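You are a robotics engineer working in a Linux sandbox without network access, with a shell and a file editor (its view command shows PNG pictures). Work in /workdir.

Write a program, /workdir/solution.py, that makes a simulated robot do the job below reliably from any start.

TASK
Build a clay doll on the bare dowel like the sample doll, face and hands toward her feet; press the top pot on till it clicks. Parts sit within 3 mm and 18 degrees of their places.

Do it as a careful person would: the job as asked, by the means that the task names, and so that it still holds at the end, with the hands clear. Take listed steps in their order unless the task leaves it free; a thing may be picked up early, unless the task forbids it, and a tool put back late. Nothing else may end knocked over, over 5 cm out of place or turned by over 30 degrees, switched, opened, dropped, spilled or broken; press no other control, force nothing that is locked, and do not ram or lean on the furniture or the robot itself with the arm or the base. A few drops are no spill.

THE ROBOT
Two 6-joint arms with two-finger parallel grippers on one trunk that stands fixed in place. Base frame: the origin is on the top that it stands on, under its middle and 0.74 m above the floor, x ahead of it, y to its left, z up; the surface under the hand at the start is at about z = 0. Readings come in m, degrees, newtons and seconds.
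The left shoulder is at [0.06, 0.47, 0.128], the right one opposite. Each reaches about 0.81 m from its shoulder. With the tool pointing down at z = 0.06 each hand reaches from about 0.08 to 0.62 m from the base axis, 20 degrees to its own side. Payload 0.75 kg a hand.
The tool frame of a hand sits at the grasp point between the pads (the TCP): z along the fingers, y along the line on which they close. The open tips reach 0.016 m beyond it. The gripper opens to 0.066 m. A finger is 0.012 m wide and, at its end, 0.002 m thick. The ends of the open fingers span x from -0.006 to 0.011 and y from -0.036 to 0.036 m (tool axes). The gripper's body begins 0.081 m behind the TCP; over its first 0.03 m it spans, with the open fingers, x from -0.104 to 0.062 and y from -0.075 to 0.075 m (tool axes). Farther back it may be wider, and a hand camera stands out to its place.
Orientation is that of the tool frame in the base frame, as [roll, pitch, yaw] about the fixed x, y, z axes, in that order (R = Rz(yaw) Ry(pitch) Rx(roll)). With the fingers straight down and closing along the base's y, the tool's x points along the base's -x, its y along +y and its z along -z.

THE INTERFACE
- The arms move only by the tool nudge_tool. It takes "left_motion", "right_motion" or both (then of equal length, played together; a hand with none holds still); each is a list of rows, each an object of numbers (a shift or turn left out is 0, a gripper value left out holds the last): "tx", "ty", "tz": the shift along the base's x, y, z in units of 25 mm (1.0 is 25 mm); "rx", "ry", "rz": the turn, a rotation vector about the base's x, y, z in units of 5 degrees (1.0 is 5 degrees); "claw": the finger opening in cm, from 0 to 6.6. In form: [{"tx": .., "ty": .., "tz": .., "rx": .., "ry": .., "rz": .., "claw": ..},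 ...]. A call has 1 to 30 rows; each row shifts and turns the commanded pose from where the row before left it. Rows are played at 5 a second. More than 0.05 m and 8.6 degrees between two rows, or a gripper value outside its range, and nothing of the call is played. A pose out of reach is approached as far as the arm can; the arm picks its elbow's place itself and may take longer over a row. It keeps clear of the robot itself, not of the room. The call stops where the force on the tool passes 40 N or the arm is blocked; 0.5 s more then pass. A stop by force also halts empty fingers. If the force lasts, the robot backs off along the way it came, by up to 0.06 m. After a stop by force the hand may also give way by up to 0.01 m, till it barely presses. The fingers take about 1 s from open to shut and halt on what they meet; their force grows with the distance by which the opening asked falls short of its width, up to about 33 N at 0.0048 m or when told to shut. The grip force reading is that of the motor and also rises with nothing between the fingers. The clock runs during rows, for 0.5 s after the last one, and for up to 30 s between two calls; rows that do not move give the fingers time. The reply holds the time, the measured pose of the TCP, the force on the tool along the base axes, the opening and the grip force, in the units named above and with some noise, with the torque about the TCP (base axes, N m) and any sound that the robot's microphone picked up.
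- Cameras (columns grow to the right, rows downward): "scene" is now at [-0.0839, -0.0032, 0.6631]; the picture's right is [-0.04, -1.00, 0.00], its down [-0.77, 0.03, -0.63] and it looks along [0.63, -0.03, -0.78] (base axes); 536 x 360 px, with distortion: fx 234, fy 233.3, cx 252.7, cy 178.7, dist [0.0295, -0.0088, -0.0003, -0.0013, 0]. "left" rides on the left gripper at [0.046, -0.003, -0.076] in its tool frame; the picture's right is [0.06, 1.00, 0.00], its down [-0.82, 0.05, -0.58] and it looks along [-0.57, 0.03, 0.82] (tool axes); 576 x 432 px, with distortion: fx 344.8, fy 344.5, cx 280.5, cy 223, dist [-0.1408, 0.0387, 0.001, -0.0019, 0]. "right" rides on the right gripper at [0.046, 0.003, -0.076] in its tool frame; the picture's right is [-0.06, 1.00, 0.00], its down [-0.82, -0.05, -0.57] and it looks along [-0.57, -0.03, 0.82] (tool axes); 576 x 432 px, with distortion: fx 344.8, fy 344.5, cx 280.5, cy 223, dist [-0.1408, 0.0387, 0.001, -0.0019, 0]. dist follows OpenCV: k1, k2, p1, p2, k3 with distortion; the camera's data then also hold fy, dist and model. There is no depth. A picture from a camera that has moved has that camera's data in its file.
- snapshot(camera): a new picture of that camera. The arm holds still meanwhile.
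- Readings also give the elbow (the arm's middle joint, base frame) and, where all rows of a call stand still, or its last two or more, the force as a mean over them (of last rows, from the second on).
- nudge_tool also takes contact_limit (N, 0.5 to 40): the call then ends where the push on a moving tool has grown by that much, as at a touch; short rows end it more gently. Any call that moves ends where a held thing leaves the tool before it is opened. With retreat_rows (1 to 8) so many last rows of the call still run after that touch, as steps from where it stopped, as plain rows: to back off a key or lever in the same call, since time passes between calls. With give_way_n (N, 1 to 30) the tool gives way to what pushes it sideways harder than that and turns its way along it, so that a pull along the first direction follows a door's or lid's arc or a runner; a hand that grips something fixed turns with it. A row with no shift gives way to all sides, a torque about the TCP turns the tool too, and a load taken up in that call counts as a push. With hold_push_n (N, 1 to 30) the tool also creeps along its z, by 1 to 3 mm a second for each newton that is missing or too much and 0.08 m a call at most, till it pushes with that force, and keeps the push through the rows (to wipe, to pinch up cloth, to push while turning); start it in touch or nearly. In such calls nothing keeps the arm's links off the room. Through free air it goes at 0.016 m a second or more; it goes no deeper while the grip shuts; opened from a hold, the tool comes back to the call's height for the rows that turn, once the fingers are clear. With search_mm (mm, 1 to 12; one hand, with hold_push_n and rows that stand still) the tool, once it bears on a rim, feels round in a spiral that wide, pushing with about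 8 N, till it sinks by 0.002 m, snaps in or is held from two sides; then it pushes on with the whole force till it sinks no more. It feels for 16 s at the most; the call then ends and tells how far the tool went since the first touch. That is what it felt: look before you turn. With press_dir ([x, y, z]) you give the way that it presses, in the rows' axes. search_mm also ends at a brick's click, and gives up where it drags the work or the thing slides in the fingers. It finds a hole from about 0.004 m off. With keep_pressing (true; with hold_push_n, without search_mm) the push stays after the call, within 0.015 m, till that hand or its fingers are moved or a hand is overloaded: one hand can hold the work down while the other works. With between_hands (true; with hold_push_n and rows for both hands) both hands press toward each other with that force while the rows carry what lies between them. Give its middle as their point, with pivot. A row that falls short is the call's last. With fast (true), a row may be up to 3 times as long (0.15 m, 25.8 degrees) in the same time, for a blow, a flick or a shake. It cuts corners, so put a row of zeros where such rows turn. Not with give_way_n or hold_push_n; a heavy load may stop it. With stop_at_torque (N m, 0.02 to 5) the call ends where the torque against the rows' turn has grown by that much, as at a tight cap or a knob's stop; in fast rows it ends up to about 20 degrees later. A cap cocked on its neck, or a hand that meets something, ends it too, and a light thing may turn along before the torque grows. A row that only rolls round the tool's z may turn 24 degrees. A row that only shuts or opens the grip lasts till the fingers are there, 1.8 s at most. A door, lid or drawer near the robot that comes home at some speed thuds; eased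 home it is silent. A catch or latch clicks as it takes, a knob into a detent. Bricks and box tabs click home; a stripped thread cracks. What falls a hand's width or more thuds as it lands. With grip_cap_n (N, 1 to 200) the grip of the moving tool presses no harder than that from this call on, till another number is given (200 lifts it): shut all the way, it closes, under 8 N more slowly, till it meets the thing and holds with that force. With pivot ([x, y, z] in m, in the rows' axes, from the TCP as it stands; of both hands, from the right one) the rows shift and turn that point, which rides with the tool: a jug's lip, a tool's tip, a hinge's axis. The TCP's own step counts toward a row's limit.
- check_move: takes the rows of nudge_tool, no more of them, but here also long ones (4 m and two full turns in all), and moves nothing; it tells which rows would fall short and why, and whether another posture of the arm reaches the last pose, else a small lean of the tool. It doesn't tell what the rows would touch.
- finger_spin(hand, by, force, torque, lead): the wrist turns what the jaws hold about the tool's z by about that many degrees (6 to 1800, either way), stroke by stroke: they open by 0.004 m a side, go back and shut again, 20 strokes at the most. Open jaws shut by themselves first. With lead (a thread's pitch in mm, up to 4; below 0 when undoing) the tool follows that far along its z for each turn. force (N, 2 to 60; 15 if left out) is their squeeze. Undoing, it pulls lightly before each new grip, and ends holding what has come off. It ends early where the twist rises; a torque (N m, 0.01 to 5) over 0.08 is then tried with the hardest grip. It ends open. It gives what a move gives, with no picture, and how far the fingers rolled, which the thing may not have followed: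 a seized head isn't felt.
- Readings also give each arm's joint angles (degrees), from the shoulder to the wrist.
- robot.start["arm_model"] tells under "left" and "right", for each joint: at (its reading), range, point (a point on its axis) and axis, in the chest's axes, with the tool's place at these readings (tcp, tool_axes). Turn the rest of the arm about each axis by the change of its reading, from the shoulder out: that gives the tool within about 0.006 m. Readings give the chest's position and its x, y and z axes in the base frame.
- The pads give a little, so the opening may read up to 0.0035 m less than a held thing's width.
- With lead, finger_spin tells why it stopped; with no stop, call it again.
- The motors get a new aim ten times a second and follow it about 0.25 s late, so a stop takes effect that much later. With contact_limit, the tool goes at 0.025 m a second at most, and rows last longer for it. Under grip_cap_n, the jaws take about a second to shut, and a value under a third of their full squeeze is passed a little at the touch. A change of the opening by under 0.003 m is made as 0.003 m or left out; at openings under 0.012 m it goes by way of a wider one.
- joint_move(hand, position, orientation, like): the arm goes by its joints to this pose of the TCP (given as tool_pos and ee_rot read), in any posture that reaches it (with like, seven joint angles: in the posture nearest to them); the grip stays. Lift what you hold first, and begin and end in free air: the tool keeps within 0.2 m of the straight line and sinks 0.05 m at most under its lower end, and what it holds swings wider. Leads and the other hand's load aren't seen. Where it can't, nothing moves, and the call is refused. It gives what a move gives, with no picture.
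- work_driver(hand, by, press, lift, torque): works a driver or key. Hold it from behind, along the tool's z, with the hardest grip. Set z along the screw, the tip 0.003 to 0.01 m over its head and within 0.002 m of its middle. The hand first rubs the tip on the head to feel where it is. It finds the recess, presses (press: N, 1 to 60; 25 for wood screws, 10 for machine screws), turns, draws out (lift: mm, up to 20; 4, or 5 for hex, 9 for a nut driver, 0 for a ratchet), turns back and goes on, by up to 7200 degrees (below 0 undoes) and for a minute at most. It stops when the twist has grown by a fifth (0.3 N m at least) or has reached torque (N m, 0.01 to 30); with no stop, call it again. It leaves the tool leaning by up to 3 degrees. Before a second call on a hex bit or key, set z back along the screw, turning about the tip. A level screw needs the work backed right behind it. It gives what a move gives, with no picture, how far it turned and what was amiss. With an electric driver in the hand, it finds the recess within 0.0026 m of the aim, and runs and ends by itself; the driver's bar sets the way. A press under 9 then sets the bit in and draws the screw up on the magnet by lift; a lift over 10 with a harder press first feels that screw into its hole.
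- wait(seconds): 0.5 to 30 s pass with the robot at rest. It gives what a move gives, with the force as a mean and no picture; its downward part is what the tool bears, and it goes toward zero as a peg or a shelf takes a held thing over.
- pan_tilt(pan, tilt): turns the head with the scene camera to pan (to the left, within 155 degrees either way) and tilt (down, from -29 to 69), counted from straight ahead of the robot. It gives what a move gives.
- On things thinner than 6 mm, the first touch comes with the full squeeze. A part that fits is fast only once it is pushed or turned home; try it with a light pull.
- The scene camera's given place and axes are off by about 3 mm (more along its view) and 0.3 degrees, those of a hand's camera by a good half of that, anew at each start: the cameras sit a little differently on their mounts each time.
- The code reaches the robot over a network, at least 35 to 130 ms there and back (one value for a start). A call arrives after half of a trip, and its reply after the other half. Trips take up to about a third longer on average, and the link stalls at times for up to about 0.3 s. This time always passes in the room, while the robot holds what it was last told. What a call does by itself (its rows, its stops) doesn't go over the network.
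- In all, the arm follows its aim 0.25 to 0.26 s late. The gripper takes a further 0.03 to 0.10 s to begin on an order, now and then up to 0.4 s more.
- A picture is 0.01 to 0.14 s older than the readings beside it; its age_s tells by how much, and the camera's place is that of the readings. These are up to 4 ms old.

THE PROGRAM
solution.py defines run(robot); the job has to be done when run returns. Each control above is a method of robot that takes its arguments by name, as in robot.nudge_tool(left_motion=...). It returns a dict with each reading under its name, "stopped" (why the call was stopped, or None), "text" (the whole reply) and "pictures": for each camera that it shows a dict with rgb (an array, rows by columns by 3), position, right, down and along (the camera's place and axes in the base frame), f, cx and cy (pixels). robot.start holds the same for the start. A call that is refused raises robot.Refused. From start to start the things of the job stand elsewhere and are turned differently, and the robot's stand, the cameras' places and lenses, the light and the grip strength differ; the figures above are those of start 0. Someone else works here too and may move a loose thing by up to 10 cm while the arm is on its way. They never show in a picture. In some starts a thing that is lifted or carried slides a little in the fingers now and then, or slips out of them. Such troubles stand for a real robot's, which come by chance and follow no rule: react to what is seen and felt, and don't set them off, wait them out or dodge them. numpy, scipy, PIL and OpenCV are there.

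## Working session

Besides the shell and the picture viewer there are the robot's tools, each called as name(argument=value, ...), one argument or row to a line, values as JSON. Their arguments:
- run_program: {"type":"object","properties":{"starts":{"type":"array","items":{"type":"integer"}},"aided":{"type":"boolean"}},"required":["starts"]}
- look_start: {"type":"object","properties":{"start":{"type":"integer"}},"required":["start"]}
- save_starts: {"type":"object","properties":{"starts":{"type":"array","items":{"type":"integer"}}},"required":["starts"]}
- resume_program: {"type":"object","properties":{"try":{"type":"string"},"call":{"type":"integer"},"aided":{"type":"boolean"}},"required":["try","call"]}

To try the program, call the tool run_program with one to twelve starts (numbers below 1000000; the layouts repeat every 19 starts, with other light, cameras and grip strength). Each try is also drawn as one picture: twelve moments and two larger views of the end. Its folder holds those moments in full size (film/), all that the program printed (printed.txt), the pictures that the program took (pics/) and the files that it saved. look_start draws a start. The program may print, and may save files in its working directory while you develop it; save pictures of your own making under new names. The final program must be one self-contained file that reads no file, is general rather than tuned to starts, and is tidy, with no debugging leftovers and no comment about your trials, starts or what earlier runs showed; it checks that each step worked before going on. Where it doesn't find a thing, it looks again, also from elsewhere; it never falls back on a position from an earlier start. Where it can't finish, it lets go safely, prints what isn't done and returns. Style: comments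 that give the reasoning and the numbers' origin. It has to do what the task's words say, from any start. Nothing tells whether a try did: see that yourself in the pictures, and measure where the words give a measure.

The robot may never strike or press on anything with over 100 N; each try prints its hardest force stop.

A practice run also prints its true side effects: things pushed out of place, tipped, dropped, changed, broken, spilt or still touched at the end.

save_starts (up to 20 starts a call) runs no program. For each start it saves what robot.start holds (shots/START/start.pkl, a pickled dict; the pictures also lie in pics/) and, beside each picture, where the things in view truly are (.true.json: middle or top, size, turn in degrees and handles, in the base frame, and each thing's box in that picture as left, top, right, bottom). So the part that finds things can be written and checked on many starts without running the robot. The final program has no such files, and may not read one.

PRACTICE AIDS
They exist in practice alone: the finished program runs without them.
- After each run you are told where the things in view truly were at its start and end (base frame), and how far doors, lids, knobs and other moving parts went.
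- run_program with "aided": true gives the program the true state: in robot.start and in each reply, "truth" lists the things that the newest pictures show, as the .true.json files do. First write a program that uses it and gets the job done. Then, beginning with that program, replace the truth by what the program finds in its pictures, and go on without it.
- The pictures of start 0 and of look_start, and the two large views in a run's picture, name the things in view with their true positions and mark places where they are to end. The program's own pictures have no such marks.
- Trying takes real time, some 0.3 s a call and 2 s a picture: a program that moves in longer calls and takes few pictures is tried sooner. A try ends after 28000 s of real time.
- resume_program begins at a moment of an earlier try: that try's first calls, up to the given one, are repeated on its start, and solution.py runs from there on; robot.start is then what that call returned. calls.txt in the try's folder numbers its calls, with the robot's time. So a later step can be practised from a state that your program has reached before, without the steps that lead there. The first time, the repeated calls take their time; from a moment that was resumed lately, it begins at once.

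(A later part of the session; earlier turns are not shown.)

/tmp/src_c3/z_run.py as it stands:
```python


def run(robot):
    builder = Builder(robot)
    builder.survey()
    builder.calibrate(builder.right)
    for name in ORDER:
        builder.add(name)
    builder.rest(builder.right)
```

```bash
cd /workdir && cat src/e_bench.py
```

```text
# ------------------------------------------------------------------------------------- bench
RADII = dict(zip(ORDER, np.array([28.5, 24.3, 17, 12.5, 19.5, 15, 21.5, 15]) * MM))
# The robot's own fixed parts as upright cylinders (x, y, radius, bottom, top), measured in the scene
# picture: the camera pole with its foot, and each arm's plate, turret, shoulder and the box behind them.
FIXTURES = [(-0.02, 0, 0.052, 0, 0.09), (-0.035, 0, 0.04, 0, 0.75)] + [
    (x, y, radius, 0, top) for y in (-0.47, 0.47) for x, radius, top in (
        (0.06, 0.11, 0.015), (0.06, 0.068, 0.085), (0.06, 0.048, 0.17), (-0.05, 0.065, 0.05), (-0.11, 0.065, 0.05))]
# The robot holds a hand back from wider zones, by its own reckoning of where that is; fitted to check_move's answers.
KEEP_OUT = [(-0.005, 0, 0.065, 0, 0.06), (-0.02, 0, 0.04, 0, 0.75)] + [
    (0.06, y, radius, 0, top) for y in (-0.47, 0.47) for radius, top in ((0.125, 0.05), (0.115, 0.1), (0.05, 0.2))]
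WALL = 0.64                                 # a wall stands just beyond the left arm's plate
TABLE_END = 0.17                            # the table runs on at least this far from the board's middle
RESTS = {"right": shift(0.30, -0.50, 0.30) @ pointing(0, 70 * DEG),
         "left": shift(0.30, 0.50, 0.30) @ pointing(0, 70 * DEG)}
SIGHT = np.array([-np.sin(19 * DEG), 0, np.cos(19 * DEG)])     # from a hand's camera, past the fingertips


def cylinders(thing):
    """Upright cylinders that cover a thing; of the stand, without the parts on it."""
    x, y, z = thing.pose[:3, 3]
    if thing.name == "stand":
        feet = thing.pose @ [36 * MM, 0, 21 * MM, 1]
        return [(x, y, 45 * MM, 0, z + BASE_HEIGHT), (*feet[:2], 13 * MM, 0, feet[2]), (x, y, 3 * MM, 0, z + DOWEL_TOP)]
    if thing.name == "sample":              # a card leans on its base
        return [(x, y, 58 * MM, 0, z + 32 * MM), (x, y, 33 * MM, 0, z + 228 * MM)]
    points = apply(thing.pose, RIMS[thing.name])
    low, high = points.min(0), points.max(0)
    middle = (low + high)[:2] / 2
    return [(*middle, norm(points[:, :2] - middle, axis=1).max(), low[2], high[2])]


def distance(points, cylinder, worth=1):
    """Signed distance of points (x, y, z) from a cylinder; the height above its top counts `worth` times."""
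    (x, y, z), (cx, cy, radius, bottom, top) = points, cylinder
    beside, above = np.hypot(x - cx, y - cy) - radius, np.maximum((z - top) * worth, bottom - z)
    return np.hypot(beside.clip(0), above.clip(0)) + np.maximum(beside, above).clip(None, 0)


class Bench:
    """What is known about the work place, and the ways of looking at it and moving about in it."""

    def __init__(self, robot):
        self.robot = robot
        self.right, self.left = self.arms = [Arm(robot, "right"), Arm(robot, "left")]
        self.tint = self.board = self.stand = self.sample = self.overview = None
        self.parts = {}                     # loose parts by name
        self.stacked = 0                    # how many parts sit in their places
        self.threaded = False               # whether the next one is on the dowel
        self.stand_known = False            # whether the stand has been measured since it last moved
        self.shunned = []                   # arms and tool poses with which a grip has failed
        self.blanks = []                    # circles (x, y, radius) in which the next part was sought in vain
        self.gazes = [{"pan": pan, "tilt": tilt} for pan, tilt in ((0, 58), (0, 66), (20, 55), (-20, 55))]
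        self.random = np.random.default_rng(0)

    @property
    def things(self):
        return [t for t in (self.board, self.stand, self.sample, *self.parts.values()) if t]

    @property
    def stack(self):
        return [Thing(name, raised(self.stand.pose, SEATS[name])) for name in ORDER[:self.stacked]]

    def dress_stand(self, without=None):
        """Give the stand's shape the parts that are on it, but for one that is dealt with on its own."""
        self.stand.pieces = doll(self.stacked, without) + dowel(self.stacked + (without in ORDER[self.stacked:]))
        self.parts = {name: part for name, part in self.parts.items() if name not in ORDER[:self.stacked]}

    def ground(self, points):
        """Height of the board or the table under the points."""
        local = (points[..., :2] - self.board.pose[:2, 3]) @ self.board.pose[:2, :2]
        return np.where((np.abs(local) < BOARD[:2] / 2).all(-1), BOARD[2], 0)

    def level(self, places, radius):
        """Whether there is no edge of the board within `radius` of the places."""
        return np.ptp(self.ground(places[..., None, :2] + rings([(radius, 0)], 12)[:, :2]), axis=-1) == 0

    # ------------------------------------------------------------------------------- moving

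    def obstacles(self, ignore=None):
        things = [t for t in self.things[1:] + self.stack if not ignore or t.name != ignore.name]
        return FIXTURES + [c for thing in things for c in cylinders(thing)]

    def clearance(self, arm, q, opening=None, held=None, ignore=None, close=False):
        """Least distance of the arm from anything, for each set of joint angles; -1 out of range.

        In `close` work the other arm rests and the fingers are placed by sight, so that a millimetre
        above what a part rests on is as good as a centimetre elsewhere.
        """
        valid = ((q > JOINTS_LOW) & (q < JOINTS_HIGH)).all(-1)
        result = np.full(valid.shape, -1.0)
        centres, radii = arm.balls(q[valid], opening, held)
        x, y, z = np.moveaxis(np.float32(centres), -1, 0)
        worth = np.where((radii == 0) & close, 15, 1)
        if self.stand is None:              # nothing seen yet: all but the upper arm stays above the dolls
            gap = np.where(np.arange(len(radii)) < len(radii) - 3, z - 0.24, 1)
        else:
            local = np.abs((centres[..., :2] - self.board.pose[:2, 3]) @ self.board.pose[:2, :2]) - BOARD[:2] / 2
            gap = np.minimum(z * worth, np.maximum(local.max(-1), (z - BOARD[2]) * worth))
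        gap = np.minimum(gap, WALL - y)
        for cylinder in self.obstacles(ignore):
            on_stand = self.stand and norm(self.stand.pose[:2, 3] - cylinder[:2]) < 10 * MM
            gap = np.minimum(gap, distance((x, y, z), cylinder, worth if on_stand else 1))
        other = self.left if arm is self.right else self.right
        others, other_radii = other.balls(other.joints_at(RESTS[other.side]) if close else other.q)
        bulky, mine = other_radii > 0.02, radii > 0.012
        apart = norm(centres[:, mine, None] - others[bulky], axis=-1) - other_radii[bulky] - 0.06
        gap[:, mine] = np.minimum(gap[:, mine], apart.min(-1))
        hand = hand_balls(arm.opening if opening is None else opening)
        reckoned = np.moveaxis(np.float32(apply(links(arm.side, q[valid])[2], hand[:, :3])), -1, 0)
        leave = (np.min([distance(reckoned, zone) for zone in KEEP_OUT], 0) - hand[:, 3]).min(-1)
        # Those zones are drawn up to 12 mm too wide, so their rim is worth a try as a last resort.
        result[valid] = np.minimum((gap - radii).min(-1), np.maximum(2 * leave, (leave + 12 * MM) / 4))
        return result

    def detours(self, arm, ends, spread):
        """Trial postures for a way between two others: above both, near the straight lines, and at random."""
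        tools = arm.tool_at(ends)
        step = step_to(*tools)
        other_way_round = np.r_[step[:3], step[3:] * (1 - 2 * np.pi / (norm(step[3:]) + 1e-6))]
        line = np.array([moved(tools[0], k / 8 * way) for way in (step, other_way_round) for k in range(9)])
        marks = np.vstack([np.repeat(tools, 35, 0), line, line, line])
        scatter = spread * np.array([0.05, 0.05, 0.08, 0.3, 0.3, 0.3])
        poses = [moved(T, self.random.normal([0, 0, 0.14, 0, 0, 0], scatter)) for T in marks]
        between = ends[0] + self.random.random((40, 1)) * (ends[1] - ends[0])
        nodes = [arm.joints_at(np.array(poses)), between + self.random.normal(0, 0.3 * spread, (40, 6))]
        for height in np.array([0.03, 0.07, 0.14, 0.22]) * self.random.uniform(0.8, 1.2):
            nodes += [arm.joints_at(raised(line[:-1], height)), ends - [0, 3 * height, 0, 0, 0, 0]]
        return np.vstack(nodes)

    def route(self, arm, goal):
        """Joint waypoints that keep clear of everything: the shortest way through a few trial postures.

        A way counts as longer the more it tips a held part, which has most hold when it is upright.
        """
        def clear(q):
            return self.clearance(arm, q, held=arm.held)

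        ends = np.array([arm.goal.clip(JOINTS_LOW + 0.001, JOINTS_HIGH - 0.001), goal])
        nodes, wide = np.zeros((0, 6)), 0.02 if arm.calibrated else 0.04
        for spread, margin in ((0.5, wide), (1, wide), (1, wide / 2), (1.5, wide / 2), (1, wide / 4)):
            nodes = np.vstack([nodes, self.detours(arm, ends, spread)])
            margins = np.minimum(margin, clear(ends) - 2 * MM)
            every = np.vstack([ends, nodes[clear(nodes) > margin]])
            length = norm((every[:, None] - every) * [1, 1, 0.8, 0.3, 0.4, 0.15], axis=-1) + 0.02
            cost, passed = length.copy(), set()
            if arm.held:
                tipped = 1 - (arm.tool_at((every[:, None] + every) / 2) @ arm.held.pose)[..., 2, 2]
                cost *= 1 + 20 * np.maximum(tipped, (tipped.diagonal()[:, None] + tipped.diagonal()) / 2)
            for _ in range(1000):
                totals, before = dijkstra(cost, indices=1, return_predecessors=True)
                if not np.isfinite(totals[0]):
                    break
                path = [0]
                while path[-1] != 1:
                    path.append(before[path[-1]])
                for a, b in set(zip(path, path[1:])) - passed:
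                    q = spaced(every[a], every[b], int(length[a, b] / 0.025) + 3)
                    way = np.linspace(0, length[a, b], len(q))
                    # Close to either end the margin need not be wider than it is at that end.
                    need = np.minimum(margins[0] + 0.1 * way if a == 0 else margin,
                                      margins[1] + 0.1 * way[::-1] if b == 1 else margin)
                    if (clear(q) < np.minimum(need, margin)).any():
                        cost[a, b] = cost[b, a] = np.inf
                        break
                    passed.add((a, b))
                else:
                    return list(every[path[1:]])
        raise Trouble(f"no free way for the {arm.side} arm")

    def travel(self, arm, pose):
        goal = arm.joints_at(pose)
        if np.isnan(goal).any():
            raise Trouble(f"a place is out of the {arm.side} arm's reach")
        if np.abs(goal - arm.goal).max() > 0.1 * DEG:
            arm.bias = np.zeros(6)
            arm.follow(self.route(arm, goal), 0.02 if arm.held else 0.032)
            arm.take_stock()

    def rest(self, arm):
        self.travel(arm, RESTS[arm.side])

    def lookouts(self, arm, target, distances, pitches, margin):
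        """Free tool poses, and their joint angles, from which the camera has a clear sight of the target."""
        headings = bearing(target - SHOULDERS[arm.side][:3, 3]) + np.arange(-180, 180, 15) * DEG
        axes = pointing(*(a.ravel() for a in np.meshgrid(headings, np.array(pitches) * DEG)))
        poses = np.vstack([shift(*target) @ axes @ shift(*-(arm.mount[:3, 3] + d * SIGHT)) for d in distances])
        q = arm.joints_at(poses)
        good = self.clearance(arm, q, OPEN) > margin
        rays = target + np.linspace(0.1, 1, 20)[:, None] * ((poses @ arm.mount)[:, None, :3, 3] - target)
        for x, y, radius, _, top in FIXTURES + [c for thing in [self.sample, *self.stack] for c in cylinders(thing)]:
            if np.hypot(target[0] - x, target[1] - y) > radius:
                good &= ~((np.hypot(rays[..., 0] - x, rays[..., 1] - y) < radius + 0.015) & (rays[..., 2] < top)).any(1)
        return poses[good], q[good]

    # ------------------------------------------------------------------------------ looking

    def look(self, arm=None):
        """A new picture from an arm's camera, or else the scene camera's."""
        view = arm.snapshot() if arm else View(self.robot.snapshot(camera="scene")["pictures"]["scene"],
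                                               1 if self.tint is None else self.tint)
        view.things = self.things
        if not arm:
            view.things = view.things + [self.body(a) for a in self.arms]
            if self.overview:
                view.slack = self.overview.slack
        return view

    @staticmethod
    def body(arm):
        """The arm as a thing that hides others from the scene camera."""
        centres, radii = arm.balls(arm.q)
        around = rings([(0, -1), (1, -0.5), (1, 0.5), (0, 1)], 6)
        cloud = (centres[:, None] + (radii[:, None, None] + 0.015) * around) / MM
        return Thing("arm", np.eye(4), pieces=[Piece("black", np.vstack(cloud[span]))
                                               for span in (slice(0, -9), slice(-9, -3), slice(-4, None))])

    def spot(self, name, views, near=None, within=0.15):
        """The likeliest place of a thing's foot, by its colours in all of the views, and its score."""
        places = GRID if near is None else GRID[norm(GRID - near[:2], axis=1) < within]
        for x, y, radius, *_ in FIXTURES + (self.blanks if near is None else []):
            places = places[np.hypot(places[:, 0] - x, places[:, 1] - y) > radius]
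        if not len(places):
            return near, 0
        feet = np.c_[places, self.ground(places)]
        total, count = np.zeros(len(feet)), np.zeros(len(feet))
        for view in views:
            index, _ = view.paint([t for t in view.things + self.things if t.name not in ("board", name)])
            hidden = cv2.dilate(np.uint8(index >= 0), np.ones((5, 5), np.uint8)) > 0

            def blob(colour, height, radius):
                return spot_scores(view, colour, feet + [0, 0, height], radius, hidden)

            stack = {"sample": ORDER, "stand": ORDER[:self.stacked]}.get(name)
            if stack:
                score = np.mean([blob(SHAPES[n][0].colour, SEATS[n] + HEIGHTS[n] / 2, RADII[n])
                                 for n in stack if n not in ("necklace", "head", "pad")], 0)
            elif name == "stand":
                score = blob("white", BASE_HEIGHT, 42 * MM) + np.nan_to_num(np.mean(
                    [blob("wood", height, 4 * MM) for height in (0.04, 0.07, 0.1, 0.13, 0.16, 0.19)], 0))
            elif name == "head":            # without some skin it would be a shadow
                score, skin = (blob(colour, HEIGHTS[name] / 2, RADII[name]) for colour in ("skin or hair", "skin"))
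                score *= ramp(skin, 0.02, 0.15)
            else:
                score = blob(SHAPES[name][0].colour, HEIGHTS[name] / 2, RADII[name])
            total, count = total + np.nan_to_num(score), count + np.isfinite(score)
        score = total / np.maximum(count, 1)
        return feet[score.argmax()], score.max()

    def survey(self):
        """Raise the arms out of the way and find the board, the two stands and the parts."""
        self.tint = self.board = self.stand = self.sample = None
        self.parts = {}
        for arm in self.arms:
            arm.rise(0.29)
        for arm in self.arms:
            self.rest(arm)
        self.robot.pan_tilt(**self.gazes[0])
        self.gazes.append(self.gazes.pop(0))            # a second survey looks from another angle
        view = self.look()
        self.board = Thing("board", find_board(view), leeway(10, 0.2, 0.05, 3))
        self.tint = median_colour(view, apply(self.board.pose, 0.9 * SHAPES["board"][0].points))
        view.balance(self.tint)
        foot, sample_score = self.spot("sample", [view])
        self.sample = Thing("sample", shift(*foot), STANDING)
        foot, stand_score = self.spot("stand", [view], self.board.pose[:3, 3], 0.3)
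        if min(sample_score, stand_score) < 0.2:
            raise Trouble("the stand and the sample doll were not found")
        self.stand = Thing("stand", shift(*foot), STANDING)
        # The boldest colours first: each part found is masked out for the fainter ones.
        for name in ("frill", "skirt", "large pot", "pad", "bodice", "small pot", "head", "necklace"):
            foot, score = self.spot(name, [view])
            if score > 0.25:
                self.parts[name] = Thing(name, shift(*foot), leeway(10, 3, 8, 90))
        view.things = self.things + view.things[-2:]
        self.overview = view

    def calibrate(self, arm, count=8):
        """Find an arm's errors from pictures of the bench taken in postures that differ widely."""
        nearest = self.stand if arm is self.right else self.sample
        found = [self.lookouts(arm, target, (0.22, 0.30), (45, 60, 75, 90, 105), 0.045)
                 for target in (self.stand.pose[:3, 3] + [0, 0, 0.04], nearest.pose[:3, 3] + [0, 0, 0.09])]
        poses, q = (np.concatenate(column) for column in zip(*found))
        chosen = [np.abs(q - q.mean(0)).sum(1).argmin()] if len(q) else []
        while len(chosen) < min(count, len(q)):
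            chosen.append(norm((q[:, None] - q[chosen]) * [1, 2, 2, 0.7, 1, 0.5], axis=-1).min(1).argmax())
        views = []
        for k in sorted(chosen, key=lambda k: q[k, 5]):
            with suppress(Trouble):
                self.travel(arm, poses[k])
                views.append(self.look(arm))
        if len(views) < count / 2 or not self.fit_arm(arm, views):
            arm.errors = np.zeros(len(ARM_GIVE))
            if not self.right.calibrated:   # then the survey itself is in doubt
                self.overview = None
            raise Trouble(f"the {arm.side} arm's pictures did not fit the bench")
        arm.calibrated = True

    def fit_arm(self, arm, views):
        top = apply(self.board.pose, SHAPES["board"][0].points * [0.8, 0.9, 1])
        greys = [median_colour(view, top, view.paint(view.things)[0] > 0) for view in views]
        arm.tint = np.median([grey for grey in greys if grey is not None], 0)
        for view in views:
            view.balance(arm.tint)
        arm.find_mount(views)
        marks = [t for t in self.things if t.name not in FACING]
        if self.right.calibrated:           # the second arm joins the first one's frame
            marks, views_too = [t for t in marks if t.name not in ORDER], []
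            for thing in marks:
                thing.home, thing.give = thing.pose, leeway(0.5, 0.2, 0.05, 1)
        else:
            views_too = [self.overview]
            adjust(views_too, marks, (4, 3, 2))
        for reaches in ((20, 14), (14, 10, 7)):
            for view in views:
                view.slack = np.zeros(6)
                view.turn_onto(self.things)
            adjust(views_too + views, marks, reaches, arm)
        shares = adjust(views_too + views, marks, (5, 3, 2, 2), arm)
        note("calibrated", arm.side, np.array([shares[t] for t in marks]) * 100, arm.errors[:6] / DEG)
        return min(shares[self.stand], shares[self.sample]) > 0.3
```

```bash
cd /workdir && grep -H " moved [a-z]" runs/0{2,3}*/notes.txt | grep -v "tilt" | cut -c1-160; grep -n "def spot_scores" -A28 src/c_vision.py; grep -n "refresh" src/*.py
```

```text
runs/026_start7/notes.txt:382 moved large pot [231.8 -67.2 9.0] [319.0 -58.0 9.0] 0.79
runs/028_start1/notes.txt:376 moved large pot [348.0 7.7 9.0] [304.0 -46.0 9.0] 0.79
runs/028_start17/notes.txt:27 moved stand [284.9 -21.7 8.2] [277.0 68.0 9.0] 0.32
runs/033_start12/notes.txt:48 moved skirt [382.5 -253.2 1.3] [376.0 -286.0 0.0] 0.92
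runs/033_start8/notes.txt:91 moved frill [366.2 112.1 0.5] [376.0 197.0 0.0] 0.92
runs/034_start41/notes.txt:40 moved skirt [103.8 -57.0 0.3] [139.0 -4.0 0.0] 0.94
runs/035_start104/notes.txt:55 moved bodice [190.0 -13.0 0.0] [202.0 2.0 0.0] 0.58
runs/035_start105/notes.txt:163 moved bodice [209.1 -114.2 0.0] [181.0 -172.0 0.0] 0.85
runs/036_start0/notes.txt:129 moved frill [323.1 76.1 9.0] [229.0 101.0 0.0] 0.95
runs/036_start2/notes.txt:172 moved frill [136.1 -226.9 21.3] [151.0 -280.0 0.0] 0.79
runs/036_start2/notes.txt:201 moved frill [408.6 -123.4 26.7] [394.0 -73.0 0.0] 0.97
runs/036_start2/notes.txt:291 moved frill [412.8 -123.0 25.6] [406.0 -79.0 0.0] 0.94
runs/036_start2/notes.txt:320 moved frill [409.3 -125.1 24.0] [391.0 -61.0 0.0] 0.86
runs/036_start4/notes.txt:103 moved stand [342.8 34.7 8.6] [427.0 -7.0 9.0] 0.34
runs/036_start4/notes.txt:363 moved necklace [299.9 -67.9 9.1] [346.0 -94.0 9.0] 0.84
runs/037_start112/notes.txt:27 moved stand [289.3 -19.1 8.7] [277.0 62.0 9.0] 0.30
runs/037_start116/notes.txt:28 moved stand [227.8 -67.4 8.5] [235.0 -49.0 9.0] 0.32
runs/037_start119/notes.txt:39 moved skirt [324.7 77.5 8.7] [382.0 113.0 0.0] 0.91
runs/037_start120/notes.txt:560 moved small pot [350.5 -214.0 9.0] [427.0 -229.0 9.0] 0.82
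runs/037_start121/notes.txt:27 moved head [409.0 113.0 0.0] [418.0 125.0 0.0] 0.33
runs/037_start123/notes.txt:318 moved pad [458.8 34.2 0.2] [499.0 113.0 0.0] 0.92
232:def spot_scores(view, colour, points, radius, hidden=None):
233-    """For each point: how much better a blob of that radius there fits the colour than its surroundings.
234-
235-    NaN where the point is out of the picture or mostly hidden.
236-    """
237-    shows = np.float32(view.inside if hidden is None else view.inside & ~hidden)
238-    sums = cv2.integral(np.dstack([likeness(view.hsv, colour) * shows, shows]), sdepth=cv2.CV_64F)
239-    local = apply(inv(view.pose), points)
240-    uv, size = view.pixels(local) + 0.5, view.f * radius / np.maximum(local[:, 2:], 0.03)
241-
242-    def box(half):
243-        (u0, v0), (u1, v1) = (np.clip(np.round(uv + s * half), 0, view.size).astype(int).T for s in (-1, 1))
244-        return sums[v1, u1] - sums[v0, u1] - sums[v1, u0] + sums[v0, u0]
245-
246-    inner = box(0.8 * size)
247-    outer = box(1.7 * size) - box(1.15 * size)
248-    score = inner[:, 0] / (inner[:, 1] + 1) - outer[:, 0] / (outer[:, 1] + 1)
249-    return np.where(inner[:, 1] > 0.5 * (1.6 * size[:, 0]) ** 2, score, np.nan)
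250-
251-
252-def find_board(view):
253-    """The board's pose: the rectangle of its size beyond whose four sides the colour turns warmer.
254-
255-    Only the local contrast of wood and grey counts, since daylight and lamps tint the bench unevenly.
256-    """
257-    cell, best = 0.005, (-np.inf, None)
258-    steps = np.arange(-110, 111) * cell
259-    plan = np.dstack([*np.meshgrid(steps, steps, indexing="ij"), np.zeros((221, 221))])
260-    warmth = cv2.GaussianBlur(np.log(view.rgb[..., 0] / view.rgb[..., 2]), (0, 0), 1)
src/f_find.py:100:    def refresh(self):
src/i_job.py:27:            self.refresh()
src/i_job.py:106:            self.refresh()
```

```bash
cd /workdir && cat src/i_job.py src/z_run.py
```

```text
# --------------------------------------------------------------------------------------- job
# Checked against tighter limits than the task's 3 mm and 18 degrees, to leave room for measuring errors.
TOO_HIGH, TOO_TURNED = 2.5 * MM, 9 * DEG
PATIENCE = 10                               # troubles with one part before giving up


class Builder(Handler):
    """Decides from the state of the work what to do next, and gets out of trouble."""

    presses = turns = fumbles = 0           # corrections for the part in work; troubles with the present grip of it

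    def advance(self, name):
        """Take the next step with a part; True once it is seen to sit in its place."""
        holder = next((arm for arm in self.arms if arm.held), None)
        if not self.overview:
            self.survey()
        self.dress_stand()
        if holder:
            self.thread(holder)
        elif not self.stand_known:
            self.check_stand()
        elif self.threaded:
            return self.settle(name)
        else:
            self.refresh()
            self.fumbles = 0
            self.pick(self.locate(name))
        return False

    def thread(self, arm):
        """Put the held part on the dowel, or else down for a better grip."""
        yaw = self.heading_on_dowel(arm) if self.stand_known and self.fumbles < 2 else None
        for each in self.arms:
            each.clicked = False
        if yaw is None or not self.enter(arm, yaw):
            self.fumbles = 2
            return self.set_down(arm)
        self.threaded = True
        self.lower(arm, yaw)
        if arm.held.name == TOP:
            self.snap_on(arm)
        self.let_go(arm)

    def misplacement(self, part):
        return step_to(raised(self.stand.pose, SEATS[part.name]), part.pose)

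    def settle(self, name):
        """Look how the parts sit on the dowel, and put right what is amiss; True if nothing is."""
        facing = [each for each in ORDER[:self.stacked + 1] if each in FACING]
        views = self.check_stand() if facing else []
        middle = self.stand.pose[:3, 3] + [0, 0, np.clip(self.parts[name].centre[2], SEATS[name], DOWEL_TOP)]
        views += self.inspect(self.right, middle, (0.17, 0.23), 1 if views else 2, (45, 55, 70))
        part = self.find_on_dowel(name, views) if views else None
        if part is None:
            self.threaded = False
            del self.parts[name]
            raise Trouble(f"the {name} is not on the dowel")
        self.parts[name] = part
        note("rel", name, self.misplacement(part) / np.repeat([MM, DEG], 3))
        # The parts turn freely, so any jolt of the stand may have spun one that sat well before.
        for each in facing:
            seen = part if each == name else self.find_on_dowel(each, views)
            if seen is None:
                raise Trouble(f"the {each} could not be made out")
            height, yaw = self.misplacement(seen)[[2, 5]]
            note("yaw", each, yaw / DEG)
            if abs(yaw) > TOO_TURNED + min(self.turns, 5) * DEG and height < 2 * TOO_HIGH:
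                self.turns += 1
                self.turn_on_dowel(seen, -yaw)
                return False
        unpressed = not (self.right.clicked or self.left.clicked) if name == TOP else name == SNUG and not self.presses
        if not unpressed and self.misplacement(part)[2] < TOO_HIGH + min(self.presses, 1) * MM:
            return True
        if self.presses == 6:
            raise GiveUp(f"the {name} did not " + ("click" if unpressed else "go all the way down"))
        self.presses += 1
        if self.presses == 3 and self.misplacement(part)[2] > DOWEL_TOP - SEATS[name] - 2 * ENGAGED and name != TOP:
            self.threaded = False           # it is jammed askew on the tip: take it off and begin again
            self.fumbles = 0
            self.pick(part)
        else:
            self.press(part, min(GRIPPED + 5 * self.presses, HARDEST) if name == TOP else HARDEST)
        return False

    def recover(self, name):
        """After a step that failed: find out what the hands hold, withdraw them and look round."""
        for arm in self.arms:
            arm.play([arm.goal] * 3, push=0)            # time for the fingers to close on nothing
            if arm.held and (self.threaded or not arm.feels(name) or self.on_dowel(arm)):
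                # What leaves the hand near the dowel may have landed on it.
                self.threaded = norm(self.mouth(arm)[:2]) < 20 * MM
                self.let_go(arm)
                if not self.threaded:
                    x, y = self.parts[name].centre[:2]
                    self.parts[name] = Thing(name, shift(x, y, self.ground(np.array([x, y]))))
            elif not arm.held and arm.opening < opening_for(name) - 3 * MM:
                arm.grip(opening_for(name))
            with suppress(Trouble):
                if arm.tool[2, 3] < 0.28:
                    arm.slide(raised(arm.tool, 0.06))
        for arm in self.arms:
            self.rest(arm)
        if self.overview:
            self.refresh()

    def add(self, name):
        """Work on a part till it sits in its place."""
        troubles, shaken, self.presses, self.turns, self.shunned = 0, False, 0, 0, []
        for _ in range(6 * PATIENCE):
            try:
                if shaken:
                    self.recover(name)
                shaken = False
                if self.advance(name):
                    self.stacked, self.threaded = self.stacked + 1, False
                    return
            except (Trouble, ValueError) as trouble:    # the latter from a fit or a plan that has broken down
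                note("TROUBLE", name, str(trouble))
                troubles, shaken, self.fumbles = troubles + 1, True, self.fumbles + 1
                if troubles == PATIENCE:
                    raise GiveUp(trouble) from None
                print(f"Trying again, since {trouble}.")
        raise GiveUp(f"the {name} would not go into its place")

    def withdraw(self):
        """Put down whatever is still held, and take both hands away from the work."""
        for arm in self.arms:
            for way_down in (self.set_down, self.set_down, self.put_off):
                with suppress(Trouble):
                    if arm.held:
                        self.recover(arm.held.name)
                with suppress(Trouble):
                    if arm.held:
                        way_down(arm)
                    self.rest(arm)
                    break


class GiveUp(Exception):
    """The job cannot be finished."""


def run(robot):
    builder = Builder(robot)
    try:
        for name in ORDER:
            builder.add(name)
        print("The doll is built, and the top pot has clicked.")
    except GiveUp as reason:
        print(f"Stopped, since {reason}. Not in place: {', '.join(ORDER[builder.stacked:])}.")
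    finally:
        builder.withdraw()
```

```bash
cd /workdir && grep -n -B14 -A10 "TROUBLE" runs/037_start116/notes.txt | grep -v stock | cut -c1-170; echo; grep -n -B22 -A16 "TROUBLE bodice" runs/037_start120/notes.txt | grep -v stock | cut -c1-170; sed -n 14,50p runs/037_start116/notes.txt | cut -c1-150
```

```text
80-114 posed frill 0.75 [94.5 66.0 0.4] tilt 0.0 yaw -1 moved [-0.1 0.4 0.4 0.0 -0.0 0.1]
81-114 chose frill left 38.00 -60.98
91-131 calibrated left [90.3 88.5 82.0] [0.5 -0.4 -0.1 -1.9 -1.9 1.0]
92:132 TROUBLE frill no free way for the left arm
96-142 posed frill 0.68 [94.3 66.1 0.5] tilt 0.0 yaw 12 moved [0.2 0.4 0.5 -0.0 0.0 3.7]
97-142 chose frill left 38.00 -97.82
100-147 near frill 0.91 [95.5 67.3 -1.1] tilt 0.0 yaw 12 moved [1.2 1.1 -1.6 0.0 -0.0 -0.1]
102-149 near frill 0.87 [96.0 67.3 -1.4] tilt 0.0 yaw 12 moved [1.6 1.2 -1.9 0.0 0.0 -0.1]

114-149 down frill 130.55 [0.3 0.3 -0.2] 0.34
115-150 down frill 105.36 [0.4 -1.0 0.3] 0.20
116-151 down frill 80.68 [-0.3 -0.2 1.3] 0.46
117-152 down frill 57.01 [-1.0 0.0 -0.1] 1.43
118-153 down frill 48.88 [0.1 -0.7 0.7] 1.35
122-161 placed frill 0.89 [338.4 31.0 59.4] tilt 0.7 yaw -1 moved [0.2 -0.6 0.6 -0.7 -0.0 -0.9]
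123-161 rel frill [0.2 -0.6 0.2 -0.7 -0.0 -0.9]
126-166 posed bodice 0.60 [487.9 -208.3 11.5] tilt 82.9 yaw -61 moved [-0.6 4.0 -8.0 16.2 4.1 -16.4]
127-166 chose bodice right 16.00 -121.70
129-169 near bodice 0.42 [486.9 -206.9 11.4] tilt 82.0 yaw -62 moved [-0.9 1.4 -0.0 2.0 0.0 -0.2]
131-171 near bodice 0.40 [487.2 -206.9 11.6] tilt 81.4 yaw -62 moved [-0.6 1.4 0.2 3.4 0.2 -0.2]
132-178 at bodice [-1.3 -0.3 -4.3 0.1 0.5 -0.2]
133-179 gripped bodice 33.70
134-181 fits bodice 0.18 [24.0 19.7 25.8 25.9] [1.7 -1.1 -0.8 6.0 8.8 -2.8]
135-181 held bodice 0.26 [489.8 -206.8 45.5] tilt 89.2 yaw -56 moved [0.0 0.0 0.0 0.0 0.0 0.0]
136:181 TROUBLE bodice the bodice is not in the hand as it should be
139-190 fits bodice 0.24 [26.8 28.4 22.9 33.2] [2.7 1.7 -5.1 4.8 2.6 8.8]
140-190 held bodice 0.33 [339.4 23.9 247.2] tilt 7.2 yaw -9 moved [0.0 0.0 0.0 0.0 0.0 0.0]
141-192 fits bodice 0.34 [46.8 35.5 43.3 44.1] [-1.2 -0.7 5.7 8.7 0.2 2.5]
142-192 held bodice 0.47 [359.6 46.3 240.7] tilt 0.6 yaw -9 moved [0.0 0.0 0.0 0.0 0.0 0.0]
143-194 fits bodice 0.44 [46.1 43.6 35.9 46.1] [0.0 -0.1 -0.1 0.8 -0.1 0.5]
144-194 held bodice 0.44 [318.4 19.9 232.0] tilt 0.3 yaw -1 moved [-0.1 -0.2 0.3 0.9 0.1 -0.1]
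145-194 dowel stand 0.77 [338.2 33.4 9.0] tilt 0.0 yaw 0 moved [-0.1 0.6 0.0 -0.0 -0.0 -0.0]
146-197 fits bodice 0.40 [37.3 39.5 36.5 36.9] [-0.0 -0.1 0.0 0.3 -0.0 0.1]
147-197 held bodice 0.40 [338.3 32.7 233.8] tilt 0.4 yaw 1 moved [-0.2 -0.2 0.6 0.4 0.1 -0.4]
148-197 staging bodice [232.0 -150.7 19.6]
150-200 fits bodice 0.34 [37.5 36.7 37.4 39.4] [-0.7 0.1 0.6 5.2 -3.3 1.6]
151-200 held bodice 0.34 [232.4 -152.0 43.3] tilt 89.9 yaw -91 moved [-0.0 -0.2 0.0 0.8 0.1 0.2]
27 feet stand 0.80 [227.8 -67.3 8.6] tilt 0.0 yaw 0 moved [0.0 0.1 0.1 -0.0 -0.0 -0.2]
28 moved stand [227.8 -67.4 8.5] [235.0 -49.0 9.0] 0.32
29 stock  [0.3 -0.5 -0.6 0.2 0.1 0.3]
31 stock  [0.7 -0.7 -0.6 0.1 0.0 -0.0]
32 posed skirt 0.87 [123.9 -264.0 0.8] tilt 0.0 yaw 2 moved [0.4 -0.0 0.8 0.0 0.0 -0.8]
32 chose skirt right 35.00 -7.58
34 stock  [-0.5 0.5 -1.7 -0.2 0.2 0.1]
35 near skirt 0.84 [123.5 -264.0 0.9] tilt 0.0 yaw 2 moved [-0.3 0.0 0.1 -0.0 0.0 -0.2]
36 stock  [-0.1 -0.5 -1.8 -0.4 0.1 0.3]
37 near skirt 0.73 [123.7 -264.3 0.7] tilt 0.0 yaw 2 moved [-0.2 -0.3 -0.1 -0.0 0.0 -0.2]
41 at skirt [1.1 0.1 0.3 -0.2 0.0 -0.1]
42 gripped skirt 56.40
44 fits skirt 0.63 [62.3 64.2 65.5] [1.7 0.1 -1.0 0.0 3.1 0.5]
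44 held skirt 0.63 [121.7 -261.6 26.7] tilt 1.1 yaw 1 moved [0.2 -0.1 -0.0 0.5 0.0 -0.0]
44 staging skirt [304.0 -295.0 9.0]
46 stock  [-2.2 -0.0 -2.5 -0.5 0.4 0.1]
47 fits skirt 0.52 [51.5 63.4 65.5] [1.5 0.0 -0.9 0.5 2.9 0.1]
47 held skirt 0.65 [301.5 -296.9 30.6] tilt 3.4 yaw 100 moved [0.0 0.0 0.0 0.0 0.0 0.0]
54 stock  [0.7 0.2 -1.9 -0.0 -0.1 0.2]
56 stock  [-0.7 -1.7 -2.4 -0.6 -0.0 0.4]
57 feet stand 0.96 [227.6 -68.0 8.8] tilt 0.0 yaw 0 moved [-0.0 -0.0 0.1 -0.0 -0.0 0.1]
59 stock  [-1.0 -0.5 -1.4 0.1 -0.1 0.4]
61 stock  [-0.5 -0.3 -1.5 -0.0 -0.1 0.2]
62 posed skirt 0.83 [303.3 -292.8 9.8] tilt 0.0 yaw -5 moved [0.5 -0.1 0.8 0.0 0.0 -1.6]
62 chose skirt right 35.00 85.14
65 stock  [-2.2 0.4 -2.7 0.0 0.2 0.1]
66 near skirt 0.88 [303.0 -293.1 9.6] tilt 0.0 yaw -6 moved [-0.3 -0.3 -0.1 -0.0 0.0 -0.7]
67 stock  [-3.1 -0.3 -3.0 -0.1 0.5 -0.1]
68 near skirt 0.82 [303.1 -292.9 9.4] tilt 0.0 yaw -4 moved [-0.3 -0.1 -0.3 -0.0 0.0 0.4]
75 at skirt [-0.7 -0.5 -0.8 -0.2 -0.0 0.8]
76 gripped skirt 56.00
78 fits skirt 0.58 [50.9 58.6 60.5] [1.5 -0.0 -1.0 -1.6 2.6 -1.2]
78 held skirt 0.58 [299.1 -293.3 34.2] tilt 0.8 yaw -5 moved [0.9 0.1 -0.6 0.1 0.0 0.5]
80 stock  [-0.9 -1.4 -5.1 -0.7 0.3 -0.0]
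81 fits skirt 0.57 [50.3 61.7 63.4] [1.8 -0.0 -1.1 0.9 3.1 0.9]
81 held skirt 0.57 [226.7 -69.8 244.6] tilt 1.0 yaw -79 moved [0.9 0.1 -0.6 -0.3 0.0 -0.1]
81 dowel stand 1.00 [229.7 -67.2 9.1] tilt 0.0 yaw 0 moved [0.4 0.1 0.1 0.0 0.0 -0.0]
```

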